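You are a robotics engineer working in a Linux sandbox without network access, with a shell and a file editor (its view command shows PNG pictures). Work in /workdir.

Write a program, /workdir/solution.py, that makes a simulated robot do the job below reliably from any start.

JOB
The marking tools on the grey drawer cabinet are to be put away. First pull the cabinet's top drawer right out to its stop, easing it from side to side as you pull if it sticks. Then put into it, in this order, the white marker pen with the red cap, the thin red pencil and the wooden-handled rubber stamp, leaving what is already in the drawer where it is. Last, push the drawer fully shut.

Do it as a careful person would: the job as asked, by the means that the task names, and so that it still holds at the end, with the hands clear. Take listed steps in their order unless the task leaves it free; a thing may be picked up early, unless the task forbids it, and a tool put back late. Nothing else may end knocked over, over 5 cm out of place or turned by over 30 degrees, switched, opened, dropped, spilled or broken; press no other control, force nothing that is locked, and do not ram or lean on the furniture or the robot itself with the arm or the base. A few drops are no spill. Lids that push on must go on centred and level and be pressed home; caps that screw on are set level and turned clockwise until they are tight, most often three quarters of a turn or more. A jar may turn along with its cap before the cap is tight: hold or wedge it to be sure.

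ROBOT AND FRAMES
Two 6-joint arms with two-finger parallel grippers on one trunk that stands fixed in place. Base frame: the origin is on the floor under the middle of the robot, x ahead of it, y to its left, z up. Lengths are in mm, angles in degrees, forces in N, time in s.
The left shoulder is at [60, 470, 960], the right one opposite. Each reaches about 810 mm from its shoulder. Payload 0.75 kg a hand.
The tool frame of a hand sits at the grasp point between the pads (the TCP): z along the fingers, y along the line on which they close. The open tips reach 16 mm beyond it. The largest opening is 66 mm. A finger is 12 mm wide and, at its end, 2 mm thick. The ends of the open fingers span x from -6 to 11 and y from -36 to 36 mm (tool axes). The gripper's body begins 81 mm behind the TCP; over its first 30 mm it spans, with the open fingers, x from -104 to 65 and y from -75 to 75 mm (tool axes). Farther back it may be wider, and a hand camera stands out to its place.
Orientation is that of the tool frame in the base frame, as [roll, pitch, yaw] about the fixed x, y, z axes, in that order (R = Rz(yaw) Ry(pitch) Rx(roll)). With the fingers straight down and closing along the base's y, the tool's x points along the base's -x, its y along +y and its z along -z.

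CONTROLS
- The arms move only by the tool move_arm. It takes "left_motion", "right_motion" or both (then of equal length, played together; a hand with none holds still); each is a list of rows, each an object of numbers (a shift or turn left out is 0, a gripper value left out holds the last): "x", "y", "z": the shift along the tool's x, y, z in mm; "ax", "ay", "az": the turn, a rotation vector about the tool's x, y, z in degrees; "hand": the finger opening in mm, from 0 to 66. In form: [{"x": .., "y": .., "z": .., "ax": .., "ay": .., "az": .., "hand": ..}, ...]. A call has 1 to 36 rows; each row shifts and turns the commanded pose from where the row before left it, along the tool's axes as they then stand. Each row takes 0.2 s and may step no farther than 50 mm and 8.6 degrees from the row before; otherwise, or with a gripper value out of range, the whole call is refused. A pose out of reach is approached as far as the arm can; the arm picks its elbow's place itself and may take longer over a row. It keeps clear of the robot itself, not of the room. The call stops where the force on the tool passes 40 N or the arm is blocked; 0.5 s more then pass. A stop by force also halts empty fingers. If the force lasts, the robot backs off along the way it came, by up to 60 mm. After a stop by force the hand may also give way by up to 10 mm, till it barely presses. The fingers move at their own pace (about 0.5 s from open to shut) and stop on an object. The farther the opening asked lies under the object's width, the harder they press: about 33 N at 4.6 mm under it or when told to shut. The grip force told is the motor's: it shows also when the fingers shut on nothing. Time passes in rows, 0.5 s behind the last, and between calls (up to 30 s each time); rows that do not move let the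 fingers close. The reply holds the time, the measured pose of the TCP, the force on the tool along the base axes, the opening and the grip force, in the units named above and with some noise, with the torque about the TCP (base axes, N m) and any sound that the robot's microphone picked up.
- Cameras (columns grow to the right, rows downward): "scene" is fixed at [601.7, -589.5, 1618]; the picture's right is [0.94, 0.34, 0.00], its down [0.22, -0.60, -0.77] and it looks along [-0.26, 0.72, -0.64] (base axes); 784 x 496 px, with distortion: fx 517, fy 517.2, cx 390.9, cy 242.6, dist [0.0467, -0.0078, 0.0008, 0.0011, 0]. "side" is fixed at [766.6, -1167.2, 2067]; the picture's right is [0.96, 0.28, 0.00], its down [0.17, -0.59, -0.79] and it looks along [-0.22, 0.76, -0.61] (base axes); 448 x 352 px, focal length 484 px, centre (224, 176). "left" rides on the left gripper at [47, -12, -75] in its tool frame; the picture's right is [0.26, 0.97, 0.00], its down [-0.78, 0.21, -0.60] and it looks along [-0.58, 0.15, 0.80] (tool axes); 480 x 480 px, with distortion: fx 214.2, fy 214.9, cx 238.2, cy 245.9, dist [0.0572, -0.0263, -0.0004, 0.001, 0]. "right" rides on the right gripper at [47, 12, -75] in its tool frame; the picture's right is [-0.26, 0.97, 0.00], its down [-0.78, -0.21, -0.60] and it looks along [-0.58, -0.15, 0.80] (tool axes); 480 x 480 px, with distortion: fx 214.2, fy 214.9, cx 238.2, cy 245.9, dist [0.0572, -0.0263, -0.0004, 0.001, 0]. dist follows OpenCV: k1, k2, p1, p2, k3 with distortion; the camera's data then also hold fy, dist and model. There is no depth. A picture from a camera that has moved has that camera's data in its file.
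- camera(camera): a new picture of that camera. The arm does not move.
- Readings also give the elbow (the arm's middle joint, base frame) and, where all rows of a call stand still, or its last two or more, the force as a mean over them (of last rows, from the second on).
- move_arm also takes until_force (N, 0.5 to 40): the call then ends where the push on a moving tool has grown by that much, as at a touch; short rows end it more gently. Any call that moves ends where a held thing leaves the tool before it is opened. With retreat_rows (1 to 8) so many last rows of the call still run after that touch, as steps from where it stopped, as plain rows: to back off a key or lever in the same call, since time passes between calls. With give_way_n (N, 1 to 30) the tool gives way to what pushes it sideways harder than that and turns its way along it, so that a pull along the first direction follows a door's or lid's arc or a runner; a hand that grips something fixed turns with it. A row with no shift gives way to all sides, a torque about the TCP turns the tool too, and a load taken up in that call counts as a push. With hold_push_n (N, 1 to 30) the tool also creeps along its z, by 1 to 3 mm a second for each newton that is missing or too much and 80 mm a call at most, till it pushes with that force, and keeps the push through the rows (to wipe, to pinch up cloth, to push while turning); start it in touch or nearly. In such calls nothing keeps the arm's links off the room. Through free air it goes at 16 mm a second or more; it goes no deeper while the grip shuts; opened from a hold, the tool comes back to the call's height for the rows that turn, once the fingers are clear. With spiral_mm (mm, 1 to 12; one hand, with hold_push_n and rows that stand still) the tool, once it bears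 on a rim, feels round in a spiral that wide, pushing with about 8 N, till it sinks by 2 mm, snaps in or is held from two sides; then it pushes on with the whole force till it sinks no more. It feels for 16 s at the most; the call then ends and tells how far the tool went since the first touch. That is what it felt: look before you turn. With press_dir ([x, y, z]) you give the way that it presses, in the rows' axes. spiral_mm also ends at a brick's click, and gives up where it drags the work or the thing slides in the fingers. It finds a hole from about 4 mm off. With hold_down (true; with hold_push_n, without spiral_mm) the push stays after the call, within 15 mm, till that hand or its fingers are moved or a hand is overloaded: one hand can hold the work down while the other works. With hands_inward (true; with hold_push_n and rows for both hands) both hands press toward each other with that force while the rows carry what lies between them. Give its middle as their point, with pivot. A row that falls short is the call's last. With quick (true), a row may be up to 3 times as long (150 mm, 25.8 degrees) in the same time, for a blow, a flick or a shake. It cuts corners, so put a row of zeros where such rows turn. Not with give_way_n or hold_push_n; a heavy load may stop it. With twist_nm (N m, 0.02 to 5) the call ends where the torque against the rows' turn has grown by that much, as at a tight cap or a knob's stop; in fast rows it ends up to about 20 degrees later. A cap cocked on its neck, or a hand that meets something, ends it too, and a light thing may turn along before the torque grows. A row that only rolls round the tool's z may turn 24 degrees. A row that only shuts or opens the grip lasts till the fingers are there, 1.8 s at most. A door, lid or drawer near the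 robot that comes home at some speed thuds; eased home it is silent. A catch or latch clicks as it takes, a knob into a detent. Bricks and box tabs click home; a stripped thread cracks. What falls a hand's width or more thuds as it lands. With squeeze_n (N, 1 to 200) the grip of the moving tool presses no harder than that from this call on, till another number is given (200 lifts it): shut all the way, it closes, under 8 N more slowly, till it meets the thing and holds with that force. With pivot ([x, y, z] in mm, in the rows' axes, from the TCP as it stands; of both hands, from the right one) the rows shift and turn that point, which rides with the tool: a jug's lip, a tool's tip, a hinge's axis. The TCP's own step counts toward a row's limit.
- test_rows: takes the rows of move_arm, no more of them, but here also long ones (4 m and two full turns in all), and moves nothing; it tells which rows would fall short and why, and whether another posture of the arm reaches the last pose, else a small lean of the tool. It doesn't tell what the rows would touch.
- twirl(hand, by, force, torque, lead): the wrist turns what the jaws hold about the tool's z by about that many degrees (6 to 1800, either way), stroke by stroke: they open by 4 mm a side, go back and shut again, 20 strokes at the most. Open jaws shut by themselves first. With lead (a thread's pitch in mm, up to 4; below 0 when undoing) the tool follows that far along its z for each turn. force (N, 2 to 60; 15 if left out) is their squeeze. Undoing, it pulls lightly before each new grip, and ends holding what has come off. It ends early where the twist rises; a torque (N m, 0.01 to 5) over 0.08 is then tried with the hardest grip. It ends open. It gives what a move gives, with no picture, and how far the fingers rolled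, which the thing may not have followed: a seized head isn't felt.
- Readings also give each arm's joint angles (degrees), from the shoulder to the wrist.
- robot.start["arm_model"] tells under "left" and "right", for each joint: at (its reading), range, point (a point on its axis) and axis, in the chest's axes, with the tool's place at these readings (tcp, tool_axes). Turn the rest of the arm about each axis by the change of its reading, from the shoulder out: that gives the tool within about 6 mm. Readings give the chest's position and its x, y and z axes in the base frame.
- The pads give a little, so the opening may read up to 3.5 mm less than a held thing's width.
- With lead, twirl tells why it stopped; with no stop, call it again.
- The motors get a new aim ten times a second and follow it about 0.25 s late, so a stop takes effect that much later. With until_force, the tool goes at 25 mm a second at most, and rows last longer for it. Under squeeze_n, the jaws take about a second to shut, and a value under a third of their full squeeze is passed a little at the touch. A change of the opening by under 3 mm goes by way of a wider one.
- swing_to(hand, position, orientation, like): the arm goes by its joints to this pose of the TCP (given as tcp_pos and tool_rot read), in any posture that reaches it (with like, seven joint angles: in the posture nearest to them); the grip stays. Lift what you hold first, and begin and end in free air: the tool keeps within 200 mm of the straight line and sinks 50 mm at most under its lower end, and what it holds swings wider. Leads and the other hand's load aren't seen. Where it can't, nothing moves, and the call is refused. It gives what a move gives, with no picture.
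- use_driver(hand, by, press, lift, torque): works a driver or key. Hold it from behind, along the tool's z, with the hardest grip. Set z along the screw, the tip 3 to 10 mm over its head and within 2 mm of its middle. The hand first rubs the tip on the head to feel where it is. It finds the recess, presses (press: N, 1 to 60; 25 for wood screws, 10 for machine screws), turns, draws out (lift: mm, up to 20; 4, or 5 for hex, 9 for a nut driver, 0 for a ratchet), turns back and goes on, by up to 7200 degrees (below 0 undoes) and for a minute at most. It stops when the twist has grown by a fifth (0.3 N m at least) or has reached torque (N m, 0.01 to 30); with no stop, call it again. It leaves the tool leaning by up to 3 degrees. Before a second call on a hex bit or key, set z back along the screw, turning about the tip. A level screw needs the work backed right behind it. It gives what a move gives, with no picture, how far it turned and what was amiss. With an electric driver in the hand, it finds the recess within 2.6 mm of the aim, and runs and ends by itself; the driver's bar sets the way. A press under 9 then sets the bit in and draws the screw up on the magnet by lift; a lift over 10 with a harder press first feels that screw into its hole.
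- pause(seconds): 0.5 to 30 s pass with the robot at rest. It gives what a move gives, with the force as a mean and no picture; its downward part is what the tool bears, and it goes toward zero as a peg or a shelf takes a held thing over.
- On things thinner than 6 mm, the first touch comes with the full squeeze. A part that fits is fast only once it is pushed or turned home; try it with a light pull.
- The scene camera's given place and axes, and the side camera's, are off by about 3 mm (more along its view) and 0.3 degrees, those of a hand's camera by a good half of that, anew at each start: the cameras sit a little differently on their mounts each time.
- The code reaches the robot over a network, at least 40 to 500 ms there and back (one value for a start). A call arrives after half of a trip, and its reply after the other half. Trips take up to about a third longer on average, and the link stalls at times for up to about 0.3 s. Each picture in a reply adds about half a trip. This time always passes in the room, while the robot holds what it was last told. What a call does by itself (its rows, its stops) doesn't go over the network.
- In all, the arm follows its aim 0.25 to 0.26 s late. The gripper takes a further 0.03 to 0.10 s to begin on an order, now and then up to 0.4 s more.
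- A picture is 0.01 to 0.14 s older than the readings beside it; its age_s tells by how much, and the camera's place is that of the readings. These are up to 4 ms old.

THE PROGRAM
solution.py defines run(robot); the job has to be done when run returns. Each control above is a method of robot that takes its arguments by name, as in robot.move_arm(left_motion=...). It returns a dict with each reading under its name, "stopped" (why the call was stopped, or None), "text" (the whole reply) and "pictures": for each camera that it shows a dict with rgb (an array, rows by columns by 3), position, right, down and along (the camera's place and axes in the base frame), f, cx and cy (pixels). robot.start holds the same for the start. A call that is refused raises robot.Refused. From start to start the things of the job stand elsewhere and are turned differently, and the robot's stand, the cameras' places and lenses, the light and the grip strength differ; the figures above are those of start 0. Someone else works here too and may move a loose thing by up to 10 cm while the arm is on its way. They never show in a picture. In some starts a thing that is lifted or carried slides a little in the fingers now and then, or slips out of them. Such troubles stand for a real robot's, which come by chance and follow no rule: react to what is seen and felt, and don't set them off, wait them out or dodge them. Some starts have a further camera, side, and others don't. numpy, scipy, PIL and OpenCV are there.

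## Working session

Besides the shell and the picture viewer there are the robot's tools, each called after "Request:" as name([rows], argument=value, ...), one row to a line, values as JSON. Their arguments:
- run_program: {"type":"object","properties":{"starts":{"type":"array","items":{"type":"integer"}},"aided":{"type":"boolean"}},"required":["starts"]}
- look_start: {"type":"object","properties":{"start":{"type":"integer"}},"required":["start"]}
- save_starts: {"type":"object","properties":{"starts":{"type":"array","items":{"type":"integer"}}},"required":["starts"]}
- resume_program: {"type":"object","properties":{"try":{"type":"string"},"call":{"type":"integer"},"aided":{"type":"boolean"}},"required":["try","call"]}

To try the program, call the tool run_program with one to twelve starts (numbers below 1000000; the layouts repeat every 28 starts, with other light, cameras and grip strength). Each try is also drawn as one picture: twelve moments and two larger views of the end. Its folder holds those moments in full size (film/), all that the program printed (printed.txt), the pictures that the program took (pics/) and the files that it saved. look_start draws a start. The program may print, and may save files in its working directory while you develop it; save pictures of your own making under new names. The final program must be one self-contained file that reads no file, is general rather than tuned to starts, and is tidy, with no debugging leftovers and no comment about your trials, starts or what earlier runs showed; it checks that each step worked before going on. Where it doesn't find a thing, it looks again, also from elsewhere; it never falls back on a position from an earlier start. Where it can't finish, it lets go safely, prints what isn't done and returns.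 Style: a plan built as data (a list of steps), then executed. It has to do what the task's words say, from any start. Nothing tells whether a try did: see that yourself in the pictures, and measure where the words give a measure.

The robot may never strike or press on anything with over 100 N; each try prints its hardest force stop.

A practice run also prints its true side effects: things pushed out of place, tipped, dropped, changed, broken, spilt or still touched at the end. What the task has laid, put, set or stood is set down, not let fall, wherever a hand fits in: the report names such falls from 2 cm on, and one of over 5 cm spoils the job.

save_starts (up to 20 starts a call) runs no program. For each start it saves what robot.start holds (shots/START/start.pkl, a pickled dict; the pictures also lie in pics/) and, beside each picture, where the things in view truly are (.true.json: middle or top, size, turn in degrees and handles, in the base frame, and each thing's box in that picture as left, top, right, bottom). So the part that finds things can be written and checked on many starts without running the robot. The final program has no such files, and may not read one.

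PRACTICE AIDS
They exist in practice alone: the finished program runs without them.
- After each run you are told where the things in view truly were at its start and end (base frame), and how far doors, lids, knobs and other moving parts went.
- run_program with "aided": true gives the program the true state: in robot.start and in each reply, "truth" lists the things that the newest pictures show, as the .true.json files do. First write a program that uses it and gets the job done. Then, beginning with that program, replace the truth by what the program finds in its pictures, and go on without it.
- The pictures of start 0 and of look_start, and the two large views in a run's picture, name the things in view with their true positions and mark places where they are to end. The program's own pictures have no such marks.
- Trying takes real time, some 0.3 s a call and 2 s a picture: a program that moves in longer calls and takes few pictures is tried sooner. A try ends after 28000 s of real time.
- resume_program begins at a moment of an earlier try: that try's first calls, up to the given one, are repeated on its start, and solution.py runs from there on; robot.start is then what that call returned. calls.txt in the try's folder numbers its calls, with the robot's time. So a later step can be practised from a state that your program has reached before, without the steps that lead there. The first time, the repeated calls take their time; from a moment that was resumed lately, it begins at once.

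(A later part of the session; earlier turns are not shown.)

```bash
cd /workdir; cat src/a_geom.py src/b_view.py
```

```text
"""Put the marker, the pencil and the stamp away in the top drawer of the grey cabinet.

The cabinet's edges are the common reference: the fixed cameras find the cabinet, and each hand
camera measures against those edges how far its hand truly is from the arm's readings.
Lengths are in mm, angles in degrees. Cabinet axes: x to the right along its front, y from its
front to its back, z up from the floor.
"""
import re
from contextlib import suppress
from dataclasses import dataclass, replace
from itertools import product

import cv2
import numpy as np
from scipy import ndimage, optimize
from scipy.sparse import csgraph
from scipy.spatial.transform import Rotation

# ---------------------------------------------------------------- the cabinet and the tools

HALF_WIDTH, DEPTH, TOP, PANEL = 210.0, 450.0, 950.0, 22.0
FRONT_TOP, DRAWER_PITCH, FRONT_THICK = 929.0, 113.1, 15.0
TRAVEL = 365.0
FLOOR, RIM, INSIDE_HALF, INSIDE_DEPTH = 828.0, 900.0, 170.0, 392.0
BOW_HEIGHT, BOW_HALF, BOW_OUT, BOW_RADIUS = 874.0, 56.0, 41.5, 4.5

UP = np.array([0.0, 0.0, 1.0])


class Trouble(Exception):
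    """A step could not be done."""


class NoRoom(Trouble):
    """No way was found to grip a tool or to set it down."""


# ---------------------------------------------------------------- geometry

def unit(v):
    v = np.asarray(v, float)
    return v / np.linalg.norm(v, axis=-1, keepdims=True)


def dot(a, b):
    return (a * b).sum(-1)


def turn(vector):
    """Rotation matrices for rotation vectors."""
    return Rotation.from_rotvec(np.asarray(vector, float), degrees=True).as_matrix()


def turn_vector(R):
    return Rotation.from_matrix(R).as_rotvec(degrees=True)


def heading(angle):
    a = np.radians(angle)
    return np.stack([np.cos(a), np.sin(a), np.zeros_like(a)], -1)


def tool_axes(z, y):
    """Tool orientations with the fingers along z, closing as nearly as may be along y."""
    z = unit(z)
    y = unit(y - dot(y, z)[..., None] * z)
    return np.stack([np.cross(y, z), y, z], -1)


def inverse(R):
    return np.swapaxes(R, -1, -2)


@dataclass
class Pose:
    """One pose or a stack of them."""
    p: np.ndarray
    R: np.ndarray

    def __getitem__(self, index):
        return Pose(self.p[index], self.R[index])

    def __matmul__(self, other):
        return Pose(self.p + (self.R @ other.p[..., None])[..., 0], self.R @ other.R)

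    def inverse(self):
        return Pose(-(inverse(self.R) @ self.p[..., None])[..., 0], inverse(self.R))

    def place(self, points):
        return self.p[..., None, :] + np.asarray(points, float) @ inverse(self.R)

    def local(self, points):
        return (points - self.p) @ self.R

    def shifted(self, by):
        return Pose(self.p + by, self.R)

    def backed(self, by):
        return Pose(self.p - by * self.R[..., 2], self.R)


BASE = Pose(np.zeros(3), np.eye(3))


class Box:
    def __init__(self, low, high, frame=BASE):
        low, high = np.array(low, float), np.array(high, float)
        self.frame = frame.shifted(frame.R @ (low + high) / 2)
        self.half = np.abs(high - low) / 2

    def distance(self, points):
        d = np.abs(self.frame.local(points)) - self.half
        x, y, z = np.moveaxis(d, -1, 0)
        outside = np.maximum(d, 0)
        return np.sqrt(dot(outside, outside)) + np.minimum(np.maximum(np.maximum(x, y), z), 0)

    def hides(self, eye, points):
        eye = self.frame.local(eye)
        ray = self.frame.local(points) - eye
        ray = np.where(np.abs(ray) < 1e-6, 1e-6, ray)
        a, b = (1 - self.half - eye) / ray, (self.half - 1 - eye) / ray
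        enter, leave = np.minimum(a, b).max(-1), np.maximum(a, b).min(-1)
        return (enter < leave) & (enter < 1) & (leave > 0)


def clearance(points, boxes, enough=80.0):
    """Least distance, up to `enough`, from each set of points (last but one axis) to the boxes."""
    sets = points.reshape(-1, *points.shape[-2:])
    middle = sets.mean(1)
    radius = np.linalg.norm(sets - middle[:, None], axis=-1).max(1, initial=0)
    least = np.full(len(sets), enough)
    for box in boxes:
        near = box.distance(middle) - radius < least
        least[near] = np.minimum(least[near], box.distance(sets[near]).min(-1, initial=enough))
    return least.reshape(points.shape[:-2])


def options(*choices):
    """Every combination of the choices, as one array for each."""
    return np.array(list(product(*choices)), float).T


def pinch(places, along, tilt, lean, flip):
    """Tool poses that close across a level line: from above, tilted about the line and leant along it."""
    tilt, lean = np.radians(tilt)[:, None], np.radians(lean)[:, None]
    z = (np.cross(UP, along) * np.sin(tilt) - UP * np.cos(tilt)) * np.cos(lean) + along * np.sin(lean)
    return Pose(places, tool_axes(z, np.cross(z, along) * flip[:, None]))


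def box_frame(low, high, step=14):
    """Points along the twelve edges of a box."""
    ticks = [np.linspace(a, b, int(np.ceil((b - a) / step)) + 1) for a, b in zip(low, high)]
    grid = np.stack(np.meshgrid(*ticks), -1).reshape(-1, 3)
    return grid[((grid == low) | (grid == high)).sum(1) >= 2]


def bow_point(x):
    """Centre line of the top drawer's handle with the drawer shut."""
    x = np.asarray(x, float)
    y = -BOW_OUT * (1 - np.minimum(np.abs(x) / BOW_HALF, 1) ** 3.2) ** (1 / 2.2)
    return np.stack([x, y, np.full_like(x, BOW_HEIGHT)], -1)


# ---------------------------------------------------------------- the arm and its gripper

JOINT_LOW = np.array([-160.0, 9, 25, -165, 14, -165])
JOINT_HIGH = np.array([160.0, 150, 150, 165, 121, 165])
JOINT_LEVER = np.array([8.0, 8, 6, 2, 3, 1.5])      # mm that the hand sweeps per degree, roughly
TIP, WIDE_OPEN = 16.0, 66.0
LINK_RADIUS = 38.0
GRIPPER_BODY = np.vstack([
    box_frame((-20, -75, -104), (25, 75, -76)),
    box_frame((30, -24, -90), (63, 24, -63)),
    box_frame((-106, -28, -138), (-30, 28, -88), 20),
    box_frame((-30, -32, -225), (30, 32, -104), 25)])


def finger_points(opening):
    """Points on both fingers in tool axes; the first half is one finger."""
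    points = []
    for side, back in product((-1, 1), (0, 7, 14, 22, 30, 39, 48, 58, 68, 78, 88)):
        half = 6 + back * 0.33 if back < 75 else 21
        for x, y in product((-half, 0, half), (back * 0.07, min(2 + back * 0.43, 26))):
            points.append((x, side * (opening / 2 + y), TIP - back))
    return np.array(points)


class Linkage:
    """Closed-form kinematics of an arm with its elbow up.

    Its angles: waist, rise of the upper arm, bend of the elbow, roll of the forearm,
    pitch of the wrist and spin of the tool.
    """

    def __init__(self, model, chest):
        shoulder, elbow, wrist = (np.array(model["point"][i], float) for i in (1, 3, 5))
        self.shoulder = chest + shoulder
        self.upper = np.linalg.norm(elbow - shoulder)
        self.fore = np.linalg.norm(wrist - elbow)
        self.hand = np.linalg.norm(np.array(model["tcp"]) - wrist)

    @staticmethod
    def link_axes(waist, rise):
        along = np.stack([np.cos(waist) * np.cos(rise), np.sin(waist) * np.cos(rise), np.sin(rise)], -1)
        across = np.stack([-np.sin(waist), np.cos(waist), np.zeros_like(waist)], -1)
        return along, across, np.cross(across, along)

    def angles(self, pose):
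        y, z = pose.R[..., 1], pose.R[..., 2]
        d = pose.p - self.hand * z - self.shoulder
        span = np.linalg.norm(d, axis=-1)
        waist = np.arctan2(d[..., 1], d[..., 0])
        a, b = self.upper, self.fore
        rise = np.arcsin(d[..., 2] / span) + np.arccos(np.clip((a * a + span ** 2 - b * b) / (2 * a * span), -1, 1))
        bend = np.arccos(np.clip((span ** 2 - a * a - b * b) / (2 * a * b), -1, 1))
        along, across, under = self.link_axes(waist, rise - bend)
        pitch = np.arccos(np.clip(dot(z, along), -1, 1))
        roll = np.arctan2(-dot(z, across), dot(z, under))
        hinge = across * np.cos(roll)[..., None] + under * np.sin(roll)[..., None]
        spin = np.arctan2(dot(np.cross(hinge, y), z), dot(hinge, y))
        return np.degrees(np.stack([waist, rise, bend, roll, pitch, spin], -1))

    def forward(self, angles):
        """The tool's pose, and points along the middle of the links."""
        q = np.moveaxis(np.radians(angles), -1, 0)
        cos, sin = np.cos(q)[..., None], np.sin(q)[..., None]
        elbow = self.shoulder + self.upper * self.link_axes(q[0], q[1])[0]
        along, across, under = self.link_axes(q[0], q[1] - q[2])
        wrist = elbow + self.fore * along
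        hinge = across * cos[3] + under * sin[3]
        z = along * cos[4] + np.cross(hinge, along) * sin[4]
        y = hinge * cos[5] + np.cross(z, hinge) * sin[5]
        t = np.linspace(0, 1, 9)[:, None]
        links = np.concatenate([self.shoulder + (elbow - self.shoulder)[..., None, :] * t[3:],
                                elbow[..., None, :] + (wrist - elbow)[..., None, :] * t], -2)
        return Pose(wrist + self.hand * z, np.stack([np.cross(y, z), y, z], -1)), links

    def slack(self, pose):
        """Degrees left to the nearest joint limit; below zero, the pose is out of reach."""
        q = self.angles(pose)
        return np.minimum(q - JOINT_LOW, JOINT_HIGH - q).min(-1)

    def clearance(self, angles, points, boxes):
        """Least distance from the links and from these points of the tool to the boxes."""
        tool, links = self.forward(angles)
        return np.minimum(clearance(tool.place(points), boxes), clearance(links, boxes) - LINK_RADIUS)

    def boxes(self, pose):
        """The room that the arm takes up."""
        links = self.forward(self.angles(pose))[1]
        boxes = [Box((-106, -75, -225), (65, 75, -70), pose), Box((-25, -50, -70), (25, 50, TIP), pose)]
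        for start, end in ((self.shoulder, links[5]), (links[5], links[-1])):
            frame = Pose(start, tool_axes(end - start, np.cross(UP, links[-1] - self.shoulder)))
            boxes.append(Box((-30, -30, -30), (30, 30, np.linalg.norm(end - start) + 30), frame))
        return boxes

    def waypoints(self, start, goal):
        """Joint angles at the start, at the goal, and scattered round the way between them."""
        steps = product((0, 35, 80, 150), (0, 50))
        nodes = np.array([self.angles(end.shifted(UP * up).backed(back)) for up, back in steps for end in (start, goal)])
        rng = np.random.default_rng(0)
        near, far = (nodes[0] + rng.random((n, 1)) * (nodes[1] - nodes[0]) for n in (160, 200))
        near[:, 5] = nodes[0, 5] + rng.random(len(near)) * (nodes[1, 5] - nodes[0, 5])
        near = self.forward(near)[0].shifted(rng.uniform((-80, -80, 0), (80, 80, 100), (len(near), 3)))
        far += rng.normal(size=far.shape) * rng.random((len(far), 1)) * [30, 30, 30, 45, 40, 45]
        return np.vstack([nodes, self.angles(near), np.clip(far, JOINT_LOW, JOINT_HIGH)])

    def route(self, start, goal, points, boxes, margin, toll):
        """Joint angles, closely spaced, along the shortest way found that keeps the margin, or None.
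        A toll, as a function of the grasp point's place, makes some ways count as longer."""
        nodes = self.waypoints(start, goal)
        room = self.clearance(nodes, points, boxes)
        ends, shortfall = nodes[:2], margin + 2 - room[:2]

        def needed(angles):
            away = np.linalg.norm((angles[:, None] - ends) * JOINT_LEVER, axis=-1)
            return margin - np.maximum(shortfall - 0.1 * away, 0).max(1)

        within = ((nodes >= np.minimum(JOINT_LOW, ends.min(0))) & (nodes <= np.maximum(JOINT_HIGH, ends.max(0)))).all(1)
        nodes = nodes[within & (room > needed(nodes))]
        lengths = np.linalg.norm((nodes[:, None] - nodes) * JOINT_LEVER, axis=-1) + 20
        legs, costs = {}, lengths.copy()
        if toll:
            tolls = toll(self.forward((nodes[:, None] + nodes) / 2)[0].p)
            costs *= 1 + (4 * tolls + np.add.outer(*[np.diag(tolls)] * 2)) / 6
        for _ in range(600):
            before = csgraph.dijkstra(costs, indices=1, return_predecessors=True)[1]
            way = [0]
            while way[-1] > 1 or len(way) == 1:
                way.append(before[way[-1]])
            if way[-1] < 0:
                break
            for a, b in zip(way, way[1:]):
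                if (a, b) not in legs:
                    leg = np.linspace(nodes[a], nodes[b], int(lengths[a, b] / 12) + 2)
                    if (self.clearance(leg, points, boxes) < needed(leg)).any():
                        costs[a, b] = costs[b, a] = np.inf
                        break
                    legs[a, b] = leg
            else:
                return np.vstack([legs[pair] for pair in zip(way, way[1:])])
        return None


# ---------------------------------------------------------------- pictures

class View:
    """A picture with its camera; `seen` marks the pixels that the robot itself doesn't cover."""

    def __init__(self, picture):
        self.rgb = np.asarray(picture["rgb"])
        u, _, vt = np.linalg.svd(np.column_stack([picture["right"], picture["down"], picture["along"]]))
        self.pose = Pose(np.array(picture["position"], float), u @ vt)
        self.lens = np.array([[picture["f"], 0, picture["cx"]],
                              [0, picture.get("fy", picture["f"]), picture["cy"]], [0, 0, 1.0]])
        self.dist = np.array(picture.get("dist", np.zeros(5)), float)
        self.grey = np.log(self.rgb.astype(np.float32).mean(2) + 12)
        self.seen = np.ones(self.grey.shape, np.uint8)
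        self.pivot = None       # the grasp point, if a hand carries the camera

    def project(self, points):
        c = self.pose.local(np.asarray(points, float))
        depth = np.maximum(c[..., 2], 1e-3)
        x, y = c[..., 0] / depth, c[..., 1] / depth
        k1, k2, p1, p2, k3 = self.dist
        r2 = np.minimum(x * x + y * y, 2.6)
        gain = 1 + r2 * (k1 + r2 * (k2 + r2 * k3))
        xc, yc = np.clip(x, -2, 2), np.clip(y, -2, 2)
        u = x * gain + 2 * p1 * xc * yc + p2 * (r2 + 2 * xc * xc)
        v = y * gain + 2 * p2 * xc * yc + p1 * (r2 + 2 * yc * yc)
        return np.stack([u, v], -1) * np.diag(self.lens)[:2] + self.lens[:2, 2]

    def on_level(self, pixels, height):
        """Where the rays through these pixels meet a level plane (NaN where they don't)."""
        flat = cv2.undistortPoints(np.asarray(pixels, float).reshape(-1, 1, 2), self.lens, self.dist)[:, 0]
        rays = np.column_stack([flat, np.ones(len(flat))]) @ self.pose.R.T
        reach = (height - self.pose.p[2]) / rays[:, 2]
        return self.pose.p + rays * np.where(reach > 0, reach, np.nan)[:, None]

    @staticmethod
    def sample(image, pixels):
        return ndimage.map_coordinates(image, [pixels[..., 1], pixels[..., 0]], order=1)

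    def warp(self, image, points):
        """The image as it falls on a two-dimensional grid of points."""
        pixels = np.clip(self.project(points), -1e4, 1e4).astype(np.float32)
        return cv2.remap(image, pixels[..., 0], pixels[..., 1], cv2.INTER_LINEAR)

    def cover(self, points, rim=3):
        hull = cv2.convexHull(np.clip(self.project(points), -3000, 3000).astype(np.int32))
        cv2.fillConvexPoly(self.seen, hull, 0)
        cv2.polylines(self.seen, [hull], True, 0, 2 * rim + 1)


def nudged(pose, change, pivot):
    """The pose shifted by change[:3] and turned by change[3:] about the pivot."""
    R = turn(change[3:])
    return Pose(pivot + R @ (pose.p - pivot) + change[:3], R @ pose.R)


# ---------------------------------------------------------------- matching the cabinet's edges

STEP, SEAM, CREASE = range(3)


@dataclass
class Edge:
    start: tuple
    end: tuple
    kind: int
    face: tuple = None
    slides: bool = False


def cabinet_edges(out):
    """The edges that show with the top drawer pulled out by `out`, in cabinet axes."""
    w, inner, front, top = HALF_WIDTH, HALF_WIDTH - PANEL, (0, -1, 0), (0, 0, 1)
    edges = [Edge((-w, DEPTH, TOP), (w, DEPTH, TOP), STEP), Edge((-w, 0, TOP), (w, 0, TOP), CREASE)]
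    is_shut = out < 3
    for s in (-1, 1):
        seam_top = TOP if is_shut else FRONT_TOP - DRAWER_PITCH
        edges += [Edge((s * w, 0, TOP), (s * w, DEPTH, TOP), CREASE),
                  Edge((s * inner, 0, TOP), (s * inner, DEPTH, TOP), SEAM, top),
                  Edge((s * w, 0, TOP), (s * w, 0, 30), CREASE),
                  Edge((s * (inner - 0.8), 0, seam_top), (s * (inner - 0.8), 0, 30), SEAM, front)]
    for k in range(0 if is_shut else 2, 5):
        z = FRONT_TOP - k * DRAWER_PITCH
        edges.append(Edge((-inner, 0, z), (inner, 0, z), SEAM, front))
    if is_shut:
        return edges
    x, high, low = inner - 2, FRONT_TOP - 2, FRONT_TOP - DRAWER_PITCH + 1
    w, near, far = INSIDE_HALF, FRONT_THICK - out, FRONT_THICK + INSIDE_DEPTH - out
    edges += [Edge((-inner, 0, TOP - PANEL), (inner, 0, TOP - PANEL), STEP, front),
              Edge((-x, near, high), (x, near, high), CREASE, top, True),
              Edge((-x, -out, high), (x, -out, high), CREASE, None, True),
              Edge((-x, -out, low), (x, -out, low), STEP, front, True),
              Edge((-w, near, RIM), (w, near, RIM), STEP, (0, 1, 0), True),
              Edge((-w, far, FLOOR), (w, far, FLOOR), CREASE, top, True)]
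    for s in (-1, 1):
        edges += [Edge((s * x, -out, high), (s * x, -out, low), CREASE, front, True),
                  Edge((s * (w + 1), near, RIM), (s * (w + 1), far, RIM), CREASE, top, True),
                  Edge((s * w, near, FLOOR), (s * w, far, FLOOR), CREASE, top, True)]
    return edges


def cabinet_solids(cabinet, out):
    """The cabinet's top and body, and the front, floor and sides of its top drawer."""
    drawer, x = cabinet.shifted(-out * cabinet.R[:, 1]), HALF_WIDTH - PANEL - 2
    low, far = FRONT_TOP - DRAWER_PITCH + 1, FRONT_THICK + INSIDE_DEPTH
    boxes = [Box((-HALF_WIDTH, 0, TOP - PANEL), (HALF_WIDTH, DEPTH, TOP), cabinet),
             Box((-HALF_WIDTH, 0, 0), (HALF_WIDTH, DEPTH, FLOOR), cabinet),
             Box((-x, 0, low), (x, FRONT_THICK, FRONT_TOP - 2), drawer),
             Box((-x, 0, low), (x, far, FLOOR), drawer),
             Box((-x, far, low), (x, far + 30, TOP), drawer)]
    for s in (-1, 1):
        boxes += [Box((s * (x + 2), 0, 0), (s * HALF_WIDTH, DEPTH, TOP), cabinet),
                  Box((s * INSIDE_HALF, 0, low), (s * (INSIDE_HALF + 4), far, RIM), drawer)]
    return boxes


def edge_samples(view, cabinet, out, gap):
    """Visible points on the edges, about `gap` pixels apart: place, direction, kind, slides."""
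    solids = cabinet_solids(cabinet, out)
    rows = [np.zeros((0, 8))]
    for edge in cabinet_edges(out):
        start, end = cabinet.place([edge.start, edge.end])
        length = np.linalg.norm(end - start)
        along = (end - start) / length
        points = start + np.outer(np.arange(5, length - 4, 1.5), along)
        pixels = view.project(points)
        visible = view.sample(view.seen, pixels) > 0
        for solid in solids:
            visible &= ~solid.hides(view.pose.p, points)
        if edge.face is not None:
            visible &= unit(view.pose.p - points) @ (cabinet.R @ edge.face) > 0.17
        if visible.sum() < 2:
            continue
        steps = np.minimum(np.linalg.norm(np.diff(pixels[visible], axis=0), axis=1), gap)
        points = points[visible][np.unique(np.r_[0, np.cumsum(steps)] // gap, return_index=True)[1]]
        rows.append(np.column_stack([points, np.tile([*along, edge.kind, edge.slides], (len(points), 1))]))
    rows = np.vstack(rows)
    return rows[:, :3], rows[:, 3:6], rows[:, 6].astype(int), rows[:, 7]


def edge_strength(view, points, along, kinds, reach):
    """For each edge point: its normal in the picture, and the edge's strength over the grain
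    at every half pixel up to `reach` pixels to either side."""
    pixels = view.project(points)
    tangent = unit(view.project(points + along * 0.5) - pixels + 1e-9)
    normal = tangent[:, ::-1] * [1, -1]
    across = np.arange(-reach - 6, reach + 6.1, 0.5)
    at = (pixels[:, None, None] + across[:, None, None] * normal[:, None, None]
          + np.linspace(-4, 4, 7)[:, None] * tangent[:, None, None])
    profile = ndimage.gaussian_filter1d(view.sample(view.grey, at).mean(2), 1.0, axis=1)
    valid = ndimage.minimum_filter1d(view.sample(view.seen, at[:, :, 3]), 17, axis=1) > 0
    side = {k: np.roll(profile, -k, 1) for k in (-8, -5, -2, 2, 5, 8)}
    near, far = side[2] - side[-2], side[5] + side[8] - side[-5] - side[-8]
    step = np.where(near * far > 0, np.minimum(np.abs(near), 0.6 * np.abs(far)), 0)
    seam = 1.5 * np.maximum(np.minimum(side[5], side[-5]) - profile, 0)
    ridge = 1.5 * np.maximum(profile - np.maximum(side[5], side[-5]), 0)
    strength = np.choose(kinds[:, None], [step, seam, np.maximum(step, ridge)]) * valid
    grain = max(np.median(np.abs(near)[valid]) if valid.any() else 1.0, 0.004)
    return normal, (strength / grain)[:, 12:-12]


def edge_motion(view, points, normal, pivot, slide):
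    """Pixels that each edge point moves across its edge per unit of the camera's shift and turn
    and of the drawer's slide."""
    moves = [-e + 0 * points for e in np.eye(3)]
    moves += [-np.cross(np.radians(e), points - pivot) for e in np.eye(3)] + [slide]
    pixels = view.project(points)
    return np.column_stack([dot(view.project(points + 0.05 * m) - pixels, normal) / 0.05 for m in moves])


def search_alignment(strength, motion, now, prior, spread, rng):
    """Random search, from coarse to fine, for the change that lays most edges on strong ones."""
    reach = (strength.shape[1] - 1) / 4
    merit = strength ** 2 / (strength ** 2 + 25)
    merit -= 0.5 * merit.mean(1, keepdims=True)
    tries = now + rng.normal(size=(6000, len(now))) * prior * spread
    tries[0] = now
    doubt = np.linalg.norm(motion * prior * spread, axis=1).mean()
    for blur in (b for b in (6, 4, 2.8, 2, 1.4, 1, 0.7) if b <= max(doubt / 2.5, 1)):
        soft = ndimage.gaussian_filter1d(ndimage.maximum_filter1d(merit, int(blur * 2) | 1, axis=1), blur * 1.5, axis=1)
        soft[:, [0, -1]] = 0
        scatter = np.linalg.inv(4 * motion.T @ motion / len(motion) / blur ** 2 + np.diag(12 / (prior * spread) ** 2))
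        for _ in range(2):
            bins = np.clip(np.rint(((tries - now) @ motion.T + reach) * 2).astype(int), 0, soft.shape[1] - 1)
            score = soft[np.arange(len(soft)), bins].sum(1) - ((tries / prior) ** 2).sum(1)
            best = tries[np.argsort(-score)[:60]]
            noise = rng.normal(size=(1800, len(now))) @ np.linalg.cholesky(scatter).T
            tries = np.vstack([best, np.repeat(best, 30, 0) + noise])
    return best[0]


def nearest_peaks(strength, window):
    """Offset in pixels and height of the strength's peak next to each edge point."""
    offsets = np.arange(strength.shape[1]) / 2 - (strength.shape[1] - 1) / 4
    rows, last = np.arange(len(strength)), len(offsets) - 2
    k = np.argmax(strength * np.exp(-(offsets / window) ** 2 / 2), 1).clip(1, last)
    k = (k - 1 + np.argmax([strength[rows, k + i] for i in (-1, 0, 1)], 0)).clip(1, last)
    a, b, c = (strength[rows, k + i] for i in (-1, 0, 1))
    return offsets[k] + 0.5 * np.clip(0.5 * (a - c) / np.minimum(a - 2 * b + c, -1e-6), -1, 1), b


@dataclass
class Fit:
    change: np.ndarray      # shift and turn of the camera about the pivot, slide of the drawer
    doubt: np.ndarray       # their covariance
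    matched: int
    share: float
    drawer_share: float

    @property
    def is_good(self):
        return self.matched >= 25 and self.share > 0.3


def align(view, cabinet, out, pivot, prior):
    """Move the view's camera (and the drawer) till the cabinet's edges lie on the picture's."""
    prior, origin, change = np.array(prior, float), view.pose, np.zeros(7)
    rng = np.random.default_rng(0)
    for spread, window in ((1, 0), (0.25, 0), (0, 3), (0, 2.5), (0, 2), (0, 2)):
        view.pose = nudged(origin, change[:6], pivot)
        slid = out + change[6] if out > 10 else out
        points, along, kinds, slides = edge_samples(view, cabinet, slid, 9 if spread else 6)
        if len(points) < 12:
            view.pose = origin
            return Fit(np.zeros(7), np.diag(prior ** 2), 0, 0.0, 0.0)
        normal, strength = edge_strength(view, points, along, kinds, int(8 + 36 * spread) if spread else 4)
        motion = edge_motion(view, points, normal, pivot, -np.outer(slides, cabinet.R[:, 1]))
        if spread:
            change = search_alignment(strength, motion, change, prior, spread, rng)
            continue
        offset, peak = nearest_peaks(strength, window)
        trust, step = peak ** 2 / (peak ** 2 + 25) * (peak > 2.5), np.zeros(7)
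        for _ in range(4):
            weight = trust / (1 + ((offset - motion @ step) / (0.35 * window)) ** 2) ** 2 / 1.5 ** 2
            information = (motion.T * weight) @ motion + np.diag(prior ** -2)
            step = np.linalg.solve(information, motion.T @ (weight * offset) - change / prior ** 2)
        change = change + step
    view.pose = nudged(origin, change[:6], pivot)
    matched = (trust > 0.3) & (np.abs(offset - motion @ step) < 1.2)
    view.debug = (view.project(points), matched)  #DEV
    return Fit(change, np.linalg.inv(information), int(matched.sum()), matched.mean(),
               (matched * slides).sum() / max(slides.sum(), 10))


def cabinet_guesses(view, shoulders, count=4):
    """Likely poses of the cabinet, from straight lines that form its top and its drawer gaps."""
    contrast = np.clip((view.grey - np.log(20)) * 130, 0, 255).astype(np.uint8)
    lines = cv2.createLineSegmentDetector(quant=1.2).detect(contrast)[0]
    if lines is None:
        return []
    lines = lines.reshape(-1, 2, 2)
    long = np.linalg.norm(lines[:, 0] - lines[:, 1], axis=1) > 10
    lines = lines[long & (view.sample(view.seen, lines.mean(1)) > 0)]
    skew, thickness = (0.06, 2) if view.pivot is None else (0.13, 5)
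    levels = [TOP] + [FRONT_TOP - k * DRAWER_PITCH for k in range(4)]
    ends = [np.nan_to_num(view.on_level(lines, z), nan=1e5).reshape(-1, 2, 3) for z in levels]
    cell, size = 6.0, 500
    wide, deep = round(HALF_WIDTH / cell), round(DEPTH / cell)
    x, y = np.meshgrid(*[(np.arange(size) - size // 2) * cell] * 2)
    guesses = []
    for yaw in np.arange(0, 360, 2.5):
        R = turn(UP * yaw)

        def run(level, axis, length):
            local = ends[level] @ R
            d = np.abs(local[:, 1] - local[:, 0])
            aligned = (d[:, 1 - axis] < skew * d[:, axis] + 2) & (np.abs(local).max((1, 2)) < 3000)
            drawn = np.zeros((size, size), np.uint8)
            cells = np.rint(local[aligned, :, :2] / cell + size // 2).astype(np.int32)
            cv2.polylines(drawn, list(cells), False, 1, thickness)
            return cv2.blur(drawn.astype(np.float32), (length, 1) if axis == 0 else (1, length))

        across, sides = run(0, 0, 2 * wide), np.roll(run(0, 1, deep), -deep // 2, 0)
        score = across + np.roll(across, -deep, 0) + np.roll(sides, wide, 1) + np.roll(sides, -wide, 1)
        score += 0.4 * sum(run(level, 0, 2 * wide - 8) for level in range(1, 5)) * (y > view.pose.p @ R[:, 1])
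        local = shoulders @ R
        score *= (y + DEPTH > local[:, 1].max() + 80) & (np.min([np.hypot(x - s[0], y - s[1]) for s in local], 0) < 900)
        best = np.unravel_index(np.argmax(score), score.shape)
        guesses.append((score[best], Pose(R @ [x[best], y[best], 0], R)))
    chosen = []
    for _, pose in sorted(guesses, key=lambda guess: -guess[0]):
        if all(np.linalg.norm(pose.p - other.p) > 40 for other in chosen):
            chosen.append(pose)
    return chosen[:count]


def fit_cabinet(view, guess):
    """The upright cabinet near the guess that suits the view best, and how well it does."""
    origin = view.pose
    if view.pivot is None:
        fit = align(view, guess, 0, guess.place([(0, DEPTH / 2, TOP)])[0], (14, 14, 3, 0.3, 0.3, 2.2, 1))
    else:
        fit = align(view, guess, 0, view.pivot, (14, 14, 5, 2.5, 2.5, 3.5, 1))
    moved, view.pose = origin @ view.pose.inverse() @ guess, origin
    middle = moved.place([(0, DEPTH / 2, TOP)])[0]
    R = turn(UP * np.degrees(np.arctan2(moved.R[1, 0], moved.R[0, 0])))
    return Pose((middle - R[:, 1] * DEPTH / 2) * [1, 1, 0], R), fit


def locate_cabinet(views, shoulders):
    """The pose of the cabinet that all views agree on best, and the evidence for it."""
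    best = (None, 0.0)
    for source in views:
        for guess in cabinet_guesses(source, shoulders):
            guess, fit = fit_cabinet(source, guess)
            if fit.share < 0.35 or (best[0] is not None and np.linalg.norm(guess.p - best[0].p) < 8):
                continue
            fits = [fit_cabinet(view, guess) for view in views]
            merits = np.array([fit.matched * fit.share ** 2 for _, fit in fits])
            if merits.sum() > best[1]:
                weights = np.minimum(merits * [1 if view.pivot is None else 0.1 for view in views], 50) ** 3
                place = np.average([pose.p for pose, _ in fits], 0, weights)
                R = Rotation.from_matrix([pose.R for pose, _ in fits]).mean(weights).as_matrix()
                best = (Pose(place, R), merits.sum())
    return best
```

```bash
cd /workdir; cat src/c_things.py src/d_hand.py
```

```text
# ---------------------------------------------------------------- finding the tools

RED, WHITE, WOOD, WOOD_OR_LABEL = range(4)
COLOUR_WEIGHT = (1.0, 0.5, 1.0, 0.6)


def rod(start, end, radius):
    """A cylinder along x."""
    ring = radius * heading(np.arange(0, 360, 22.5))[:, [2, 0, 1]]
    return np.vstack([ring + [start, 0, 0], ring + [end, 0, 0]])


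def ball(x, radius):
    return np.vstack([rod(x - radius * np.sin(a), x + radius * np.sin(a), radius * np.cos(a))
                      for a in np.radians([0, 22, 44, 66, 88])])


def block(low, high):
    return np.array(list(product(*zip(low, high))), float)


@dataclass(eq=False)
class Shape:
    """A tool at rest. Its origin is where it is gripped; one that lies has its length along x."""
    parts: list             # convex parts as (points, colour); the first is the one to look for
    low: tuple              # corners of its bounding box
    high: tuple
    width: float            # between the fingers
    opening: float          # of the fingers on their way to it
    shifts: tuple = (0,)    # how far from the origin it may be gripped
    upright: bool = False

    @property
    def height(self):
        return -self.low[2]

    def box(self, pose, margin=0):
        return Box(np.subtract(self.low, margin), np.add(self.high, margin), pose)

    def outline(self):
        return box_frame(self.low, self.high, 12)


def stamp(R, showing):
    """The stamp's knob and neck, the wooden face of its block that shows, and the block with its label."""
    parts = [(ball(0, 14.6), WOOD), (rod(-38, -13, 7.5), WOOD), (showing, WOOD),
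             (block((-59, -30, -15), (-40, 30, 15)), WOOD_OR_LABEL)]
    return [(points @ R.T, colour) for points, colour in parts]


SHAPES = {
    "marker": [Shape([(rod(20, 67, 9), RED), (rod(-59, 18, 8.5), WHITE), (rod(-67, -60, 8), RED)],
                     (-68, -9, -9), (68, 9, 9), 17.5, 38, (0, -14, 14, -28, 28, -42, 42))],
    "pencil": [Shape([(rod(-69, 69, 3.8), RED)],
                     (-90, -4, -4), (90, 4, 4), 7.5, 28, (0, -15, 15, -30, 30, -45, 45, -58, 58))],
    "stamp": [Shape(stamp(turn([0, 0, 90]) @ turn([0, -90, 0]), block((-42, -29, -14), (-40, 29, 14))),
                    (-30, -15, -62), (30, 15, 15), 29, 60, upright=True),
              Shape(stamp(np.eye(3), block((-43, -29, -14), (-40, 29, 14))), (-62, -30, -15), (15, 30, 15), 29, 52)],
}


@dataclass(eq=False)
class Sighting:
    shape: Shape
    pose: Pose
    quality: float          # how well the seen part matches, 1 at best
    seen: float             # share of it that is in view

    @property
    def merit(self):
        return (self.quality + 0.15 * self.shape.upright) * np.sqrt(self.seen)

    def box(self, margin=0):
        return self.shape.box(self.pose, margin)


def colour_features(rgb):
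    """Red over green, green over blue, and brightness, all as logarithms."""
    log = np.log(cv2.GaussianBlur(rgb.astype(np.float32), (0, 0), 0.6) + 8)
    return np.dstack([log[..., 0] - log[..., 1], log[..., 1] - log[..., 2], log.mean(2)])


def colour_evidence(view, grey):
    """Each colour from -1 to 1 and 0 where unseen, given how plain grey shows."""
    a, b, light = np.moveaxis(colour_features(view.rgb) - grey, 2, 0)
    red = (a - 0.8 * np.maximum(b, 0) - 0.27) / 0.12
    white = np.minimum((light - 0.25) / 0.1, (0.2 - np.hypot(a, b)) / 0.06)
    wood = np.minimum.reduce([(b - 0.19) / 0.08, (a - 0.4 * b) / 0.04, -red, (light + 1.2) / 0.2])
    return (np.tanh([red, white, wood, np.maximum(np.maximum(wood, red), 0)]) * view.seen).astype(np.float32)


def silhouettes(view, shape, pose):
    return [cv2.convexHull(np.clip(view.project(pose.place(points)), -700, 1400).astype(np.float32))[:, 0]
            for points, _ in shape.parts]


def overlap(view, evidence, shape, pose):
    """Evidence summed over the tool's silhouette, the area of it that is seen, and its whole area."""
    hulls = silhouettes(view, shape, pose)
    corners = np.vstack(hulls)
    low = np.floor(corners.min(0) - 2).astype(int)
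    size = np.ceil(corners.max(0) + 3).astype(int) - low
    fine = 3 if size.max() < 150 else 1
    window = (low + (size - 1) / 2).tolist()
    inside = cv2.getRectSubPix(np.pad(view.seen, 1), size.tolist(), [c + 1 for c in window])
    eye = pose.local(view.pose.p)
    far_to_near = np.argsort([-np.linalg.norm(points.mean(0) - eye) for points, _ in shape.parts])
    total = seen = area = 0.0
    for colour in {colour for _, colour in shape.parts}:
        mask = np.zeros(size[::-1] * fine, np.uint8)
        for k in far_to_near:
            hull = np.rint(((hulls[k] - low + 0.5) * fine - 0.5) * 16).astype(np.int32)
            cv2.fillConvexPoly(mask, hull, 255 * (shape.parts[k][1] == colour), cv2.LINE_AA, 4)
        mask = cv2.resize(mask, size.tolist(), interpolation=cv2.INTER_AREA) * (COLOUR_WEIGHT[colour] / 255)
        total += (mask * inside * cv2.getRectSubPix(evidence[colour], size.tolist(), window)).sum()
        seen += (mask * inside).sum()
        area += mask.sum()
    return total, seen, max(area, 1.0)


def spill(view, evidence, shape, pose):
    """How much of the tool's colour lies in a band round its silhouette, from 0 to 1."""
    outside = np.ones_like(view.seen)
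    for hull in silhouettes(view, shape, pose):
        cv2.fillConvexPoly(outside, np.rint(hull).astype(np.int32), 0)
    pixel = np.linalg.norm(pose.p - view.pose.p) / view.lens[0, 0]
    away = cv2.distanceTransform(outside, cv2.DIST_L2, 3)
    band = (away > 1.5 + 1.5 / pixel) & (away < 3 + 4 / pixel) & (view.seen > 0)
    return np.maximum(evidence[shape.parts[0][1]][band], 0).sum() / max(band.sum(), 1)


def fit_shape(view, evidence, shape, first):
    """The best sighting of the tool on the same level near this pose."""
    steps = np.array([4, 3, 14] if shape.upright else [4, 1.5, 2])
    area = overlap(view, evidence, shape, first)[2]

    def move(x):
        x, y, yaw = x * steps
        return Pose(first.p + first.R @ [x, y, 0], turn(UP * yaw) @ first.R)

    def loss(x):
        return -overlap(view, evidence, shape, move(x))[0] / area + 2e-4 * x @ x

    search = dict(initial_simplex=np.vstack([np.zeros(3), np.eye(3)]), xatol=0.04, fatol=1e-3, maxfev=200)
    pose = move(optimize.minimize(loss, np.zeros(3), method="Nelder-Mead", options=search).x)
    total, seen, area = overlap(view, evidence, shape, pose)
    return Sighting(shape, pose, total / max(seen, 1.0) - 1.5 * spill(view, evidence, shape, pose), seen / area)


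def probes(shape):
    """A few points inside the tool, with their colours and weights."""
    rows = []
    for points, colour in shape.parts:
        middle = points.mean(0)
        axis = np.argmax(np.ptp(points, axis=0))
        length = np.ptp(points[:, axis])
        for t in np.linspace(-0.42, 0.42, int(length // 12) + 2):
            rows.append([*(middle + np.eye(3)[axis] * t * length), colour, COLOUR_WEIGHT[colour]])
    rows = np.array(rows)
    return rows[:, :3], rows[:, 3].astype(int), rows[:, 4]


def find_shape(view, evidence, shape, surface):
    """The best sightings of a tool that rests on the surface in this way."""
    points, colours, weights = probes(shape)
    anchor, colour = shape.parts[0][0].mean(0), shape.parts[0][1]
    pixels = np.argwhere(evidence[colour] > 0.3)[:, ::-1]
    if len(pixels) < 8:
        return []
    places = view.on_level(pixels, surface.level + shape.height + anchor[2])
    places = places[~np.isnan(places[:, 0])]
    places = places[surface.holds(places, 60)]
    places = places[np.unique(np.rint(places / 3), axis=0, return_index=True)[1]]
    if len(places) < 3:
        return []
    places = places[::len(places) // 700 + 1]
    R = turn(np.outer(np.arange(0, 360, 3.0), UP))
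    tries = Pose(places[:, None] - R @ anchor, np.broadcast_to(R, (len(places), *R.shape)))
    score = np.zeros(tries.p.shape[:2])
    soft = [cv2.GaussianBlur(e, (0, 0), 0.8) for e in evidence]
    for point, own, weight in zip(points, colours, weights):
        score += weight * view.sample(soft[own], view.project(tries.p + R @ point))
    score[~surface.holds(tries.p, 8)] = -np.inf
    found = []
    for _ in range(2):
        best = np.unravel_index(np.argmax(score), score.shape)
        if score[best] < 0.15 * weights.sum():
            break
        first = tries[best]
        score[(np.linalg.norm(tries.p - first.p, axis=-1) < 15) & (R[:, :, 0] @ first.R[:, 0] > 0.8)] = -np.inf
        found.append(fit_shape(view, evidence, shape, first))
    return found


class Surface:
    """The cabinet's top or the drawer's floor: where it has shown bare, and where other things lie on it."""
    CELL = 2.0

    def __init__(self, cabinet, low, high, level, border, tall, shading):
        self.frame, self.level = cabinet.shifted(UP * level), level
        self.tall, self.shading = tall, shading     # height allowed for clutter; edge strength allowed for shadows
        self.low, self.high, self.corner = np.array(low), np.array(high), np.add(low, border)
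        x, y = np.meshgrid(*[np.arange(a, b, self.CELL) for a, b in zip(self.corner, self.high - border)])
        self.cells = self.frame.place(np.dstack([x, y, 0 * x + 1]))
        self.clutter = np.zeros(x.shape)        # above zero: taken; below: bare; zero: not seen yet
        self.boxes = [Box((*low, 0), (*high, tall), self.frame)]

    def holds(self, points, margin=0):
        flat = self.frame.local(points)[..., :2]
        return ((flat > self.low - margin) & (flat < self.high + margin)).all(-1)

    def visible(self, view, solids):
        mask = view.warp(view.seen, self.cells) > 0
        for solid in solids:
            mask &= ~solid.hides(view.pose.p, self.cells)
        return cv2.erode(mask.astype(np.uint8), np.ones((7, 7), np.uint8)) > 0

    def grey(self, view, visible):
        return np.median(view.warp(colour_features(view.rgb), self.cells)[visible], axis=0)

    def update(self, view, visible, tools):
        """Mark as taken what shows edges or colour and isn't one of the tools."""
        hidden = np.zeros_like(view.seen)
        for tool in tools:
            cv2.fillConvexPoly(hidden, cv2.convexHull(np.vstack(silhouettes(view, tool.shape, tool.pose))).astype(np.int32), 1)
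        explained = cv2.dilate(view.warp(hidden, self.cells), np.ones((13, 13), np.uint8)) > 0
        self.clutter[explained & visible] = np.minimum(self.clutter, -0.01)[explained & visible]
        visible = visible & ~explained
        if visible.sum() < 500:
            return
        weight = visible.astype(np.float32)

        def blur(image, sigma):
            return cv2.GaussianBlur(image * weight, (0, 0), sigma) / (cv2.GaussianBlur(weight, (0, 0), sigma) + 1e-4)

        a, b, light = np.moveaxis(view.warp(colour_features(view.rgb), self.cells) - self.grey(view, visible), 2, 0)
        edges = np.sqrt(blur((blur(light, 0.9) - blur(light, 2.2)) ** 2, 1.5))
        rough = edges > self.shading + 2.4 * np.percentile(edges[visible], 25)
        rough |= np.hypot(blur(a, 1.5), blur(b, 1.5)) > 0.12
        sharpness = view.lens[0, 0] * (view.pose.p[2] - self.level) / dot(*[self.cells - view.pose.p] * 2)
        trust = np.clip(sharpness / 0.45, 0.1, 1) ** 2
        taken = self.patches(rough & visible)
        self.clutter[visible] += np.where(taken, 1.2 - 0.4 * self.clutter, trust * (-1 - 0.4 * self.clutter))[visible]

    def patches(self, mask):
        """The mask without its specks and slivers, and with its gaps and holes filled."""
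        mask = ndimage.binary_opening(mask, np.ones((4, 4)))
        labels = ndimage.label(mask)[0]
        mask = mask & (np.bincount(labels.ravel())[labels] * self.CELL ** 2 > 300)
        return ndimage.binary_fill_holes(mask | ndimage.binary_closing(mask, np.ones((11, 11))))

    @property
    def unseen(self):
        return (self.clutter == 0).mean()

    def box_clutter(self):
        taken, self.boxes = self.patches(self.clutter > 0), []
        for first in range(0, len(taken), 16):
            for rows, columns in ndimage.find_objects(ndimage.label(taken[first:first + 16])[0]):
                low = self.corner + self.CELL * np.array([columns.start, first + rows.start])
                high = self.corner + self.CELL * np.array([columns.stop, first + rows.stop])
                self.boxes.append(Box((*low, 0), (*high, self.tall), self.frame))

    def spare(self, points, tools):
        """How far each point lies, seen from above, from the tools and from all that hasn't shown bare."""
        def cell(places):
            return (self.frame.local(places)[..., :2] - self.corner) / self.CELL + 1

        bare = np.pad((self.clutter != 0) & ~self.patches(self.clutter > 0), 1).astype(np.uint8)
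        for tool in tools:
            if tool.pose.p[2] < self.level + 80:
                outline = tool.pose.place(block(np.subtract(tool.shape.low, 6), np.add(tool.shape.high, 6)))
                cv2.fillConvexPoly(bare, cv2.convexHull(np.rint(cell(outline)).astype(np.int32)), 0)
        return View.sample(cv2.distanceTransform(bare, cv2.DIST_L2, 5) * self.CELL, cell(points))

# ---------------------------------------------------------------- a hand

STICTION = np.array([0.22, 1.0, 0.55, 0.22, 0.3, 0.25])     # degrees by which a joint trails its aim


class Hand:
    """One arm. It takes and tells true poses: its readings with the error its camera last measured."""

    def __init__(self, robot, side):
        self.robot, self.side, self.readings = robot, side, robot.start
        self.arm = Linkage(robot.start["arm_model"][side], np.array(robot.start["chest position"], float))
        self.aim, self.aim_is_sure = self.read, False
        self.sag, self.lean = np.zeros(6), np.zeros(6)      # of each joint's aim; which way friction acts
        self.error, self.measured_at = np.zeros(6), None
        self.opening = WIDE_OPEN
        self.load = np.zeros((0, 3))        # outline of what it carries, in tool axes
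        self.lens = View(robot.start["pictures"].get(side) or self.picture())
        self.lens.pose = self.read.inverse() @ self.lens.pose
        self.rest = Pose(self.arm.shoulder + [230, 0, 200], tool_axes(-UP, np.array([0.0, 1, 0])))

    def reading(self, name):
        return np.array(self.readings[f"{self.side}_{name}"], float)

    @property
    def read(self):
        return Pose(self.reading("tcp_pos"), Rotation.from_euler("xyz", self.reading("tool_rot"), True).as_matrix())

    @property
    def angles(self):
        return self.arm.angles(self.read)

    @property
    def pose(self):
        return nudged(self.read, self.error, self.read.p)

    @property
    def width(self):
        return float(self.reading("gripper_width"))

    def as_read(self, poses):
        """What the readings would be at these true poses."""
        return Pose(poses.p - self.error[:3], turn(-self.error[3:]) @ poses.R)

    def slack(self, poses):
        return self.arm.slack(self.as_read(poses))

    def outline(self):
        return np.vstack([GRIPPER_BODY, finger_points(max(self.opening, self.width)), self.load])

    def effort(self, angles, start=None):
        """Roughly how far the hand sweeps on its way to these joint angles."""
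        return np.linalg.norm((angles - (self.angles if start is None else start)) * JOINT_LEVER, axis=-1)

    def play(self, path, **options):
        """Lead the aim through these poses. False if the robot stopped on the way."""
        for first in range(0, len(path), 36):
            rows, aims = [], [self.aim, *path[first:first + 36]]
            for before, after in zip(aims, aims[1:]):
                step = before.inverse() @ after
                values = [*step.p, *turn_vector(step.R), self.opening]
                rows.append(dict(zip(("x", "y", "z", "ax", "ay", "az", "hand"), map(float, values))))
            self.readings = self.robot.move_arm(**{f"{self.side}_motion": rows}, **options)
            self.aim, text = aims[-1], self.readings["text"]
            note_move(self, len(rows), options)  #DEV
            if "on the row's line" in text:
                last = aims[min(int(re.search(r"stopped in row (\d+)", text)[1]), len(rows)) - 1:][:2]
                along = unit(last[1].p - last[0].p + 1e-9)
                self.aim = last[1].shifted(along * (along @ (self.read.p - last[1].p)))
            elif self.readings["stopped"] or "out of reach" in text:
                self.aim = self.read
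            else:
                continue
            self.aim_is_sure = False
            self.lean = np.clip((self.arm.angles(self.aim) - self.angles - self.sag) / STICTION, -1, 1)
            return False
        return True

    def confirm_aim(self):
        """Rows count from the commanded pose, which no reading tells: in free air, command it outright."""
        if not self.aim_is_sure:
            with suppress(self.robot.Refused):
                self.readings = self.robot.swing_to(
                    hand=self.side, position=self.aim.p.tolist(), like=self.reading("joint angles").tolist(),
                    orientation=Rotation.from_matrix(self.aim.R).as_euler("xyz", True).tolist())
                self.aim_is_sure = True
                note_move(self, 0, {})  #DEV

    @property
    def at_ease(self):
        """The aim under which the hand presses on nothing where it is."""
        return self.arm.forward(self.angles + self.sag)[0]

    def follow(self, angles, pace, touching=False, **options):
        """Take the joints through these angles, aiming ahead of them by what friction holds back."""
        aims = [self.arm.angles(self.aim)]
        for before, after in zip(angles, angles[1:]):
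            self.lean = np.clip(self.lean + (after - before) / 0.06, -1, 1)
            aims.append(after + self.sag + self.lean * STICTION)
        aims = np.array(aims)
        poses = self.arm.forward(aims)[0]
        turns = np.linalg.norm(turn_vector(inverse(poses.R[:-1]) @ poses.R[1:]), axis=1)
        steps = np.linalg.norm(np.diff(poses.p, axis=0), axis=1)
        rows = np.cumsum(np.r_[0, np.maximum(steps / np.r_[max(pace, 10), np.full(len(steps) - 1, pace)], turns / 6.5) + 1e-6])
        ticks = np.linspace(0, rows[-1], int(rows[-1]) + 2)[1:]
        poses = self.arm.forward(np.column_stack([np.interp(ticks, rows, q) for q in aims.T]))[0]
        free = self.play([poses[k] for k in range(len(ticks))], **options)
        if free and not touching:
            self.sag = np.clip(self.sag + 0.7 * (angles[-1] - self.angles), -3.5, 3.5)
        return free

    def line(self, target, pace=20, **options):
        """Go straight from where the hand is to the target, by so many mm a row."""
        start, goal = self.read, self.as_read(target)
        t = np.linspace(0, 1, int(np.linalg.norm(goal.p - start.p) / 2) + 6)[:, None]
        path = Pose(start.p + t * (goal.p - start.p), turn(t * turn_vector(goal.R @ start.R.T)) @ start.R)
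        angles = np.unwrap(self.arm.angles(path), period=360, axis=0)
        angles[:, 2] = np.maximum(angles[:, 2], 9)
        free = self.follow(angles, pace, **options)
        note("   miss", target.p - self.pose.p, "sag", self.sag)  #DEV
        return free

    def settle(self, target, tolerance=2.5):
        for _ in range(3):
            if np.linalg.norm(target.p - self.pose.p) < tolerance or not self.line(target):
                break
        if np.linalg.norm(target.p - self.pose.p) > tolerance + 5:
            raise Trouble(f"the {self.side} hand can't get to its place")

    def travel(self, target, solids, pace=36, toll=None):
        """Go round the solids to the target. False if the robot stopped on the way."""
        self.confirm_aim()
        for manner in ((22, toll), (22, None), (12, None)):
            angles = self.arm.route(self.read, self.as_read(target), self.outline(), solids, *manner)
            if angles is not None:
                return self.follow(angles, pace)
        raise Trouble(f"no free way for the {self.side} arm")

    def touch_down(self, target):
        """Lower the hand to the target and on, in small steps, till it bears on something; then ease off.
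        Returns how far above the target that was."""
        for depth in range(-5, 32, 4):
            before = self.pose.p[2] - target.p[2]
            free = self.line(target.shifted(-UP * depth), 6, touching=True)
            above = self.pose.p[2] - target.p[2]
            if not free or (depth > 0 and before - above < 1.5 and above + depth > 3):
                note("   touch", self.pose.p - target.p)  #DEV
                self.play([self.at_ease])
                return above
        raise Trouble(f"the {self.side} hand felt nothing under it")

    def set_opening(self, opening, **options):
        self.opening = opening
        self.play([self.aim] * 2, **options)

    def picture(self):
        return self.robot.camera(camera=self.side)["pictures"][self.side]

    def view(self, picture=None):
        """A picture from the hand's camera, posed as the readings have it."""
        view = View(picture or self.picture())
        tool = view.pose @ self.lens.pose.inverse()
        view.pivot = tool.p
        for points in (*np.split(finger_points(self.width), 2), self.load):
            if len(points):
                view.cover(tool.place(points), 5)
        view.seen[-20:] = 0
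        return view

    def look(self, cabinet, out, out_doubt=1.0):
        """A view lined up with the cabinet. The hand learns its error from it."""
        view = self.view()
        moved = 1e3 if self.measured_at is None else self.effort(self.measured_at)
        fresh = min(moved / 700, 1)
        expected = self.error * (1 - fresh ** 2)
        view.pose = start = nudged(view.pose, expected, view.pivot)
        prior = (0.3 + 0.7 * fresh) * np.array([8, 8, 6, 2.8, 2.8, 2.8])
        fit = align(view, cabinet, out, view.pivot + expected[:3], (*prior, out_doubt))
        note_look(self, view, fit, prior)  #DEV
        if not fit.is_good:
            view.pose, self.error = start, expected
            return view, None
        self.error = np.r_[expected[:3] + fit.change[:3], turn_vector(turn(fit.change[3:6]) @ turn(expected[3:]))]
        self.measured_at = self.angles
        return view, fit
```

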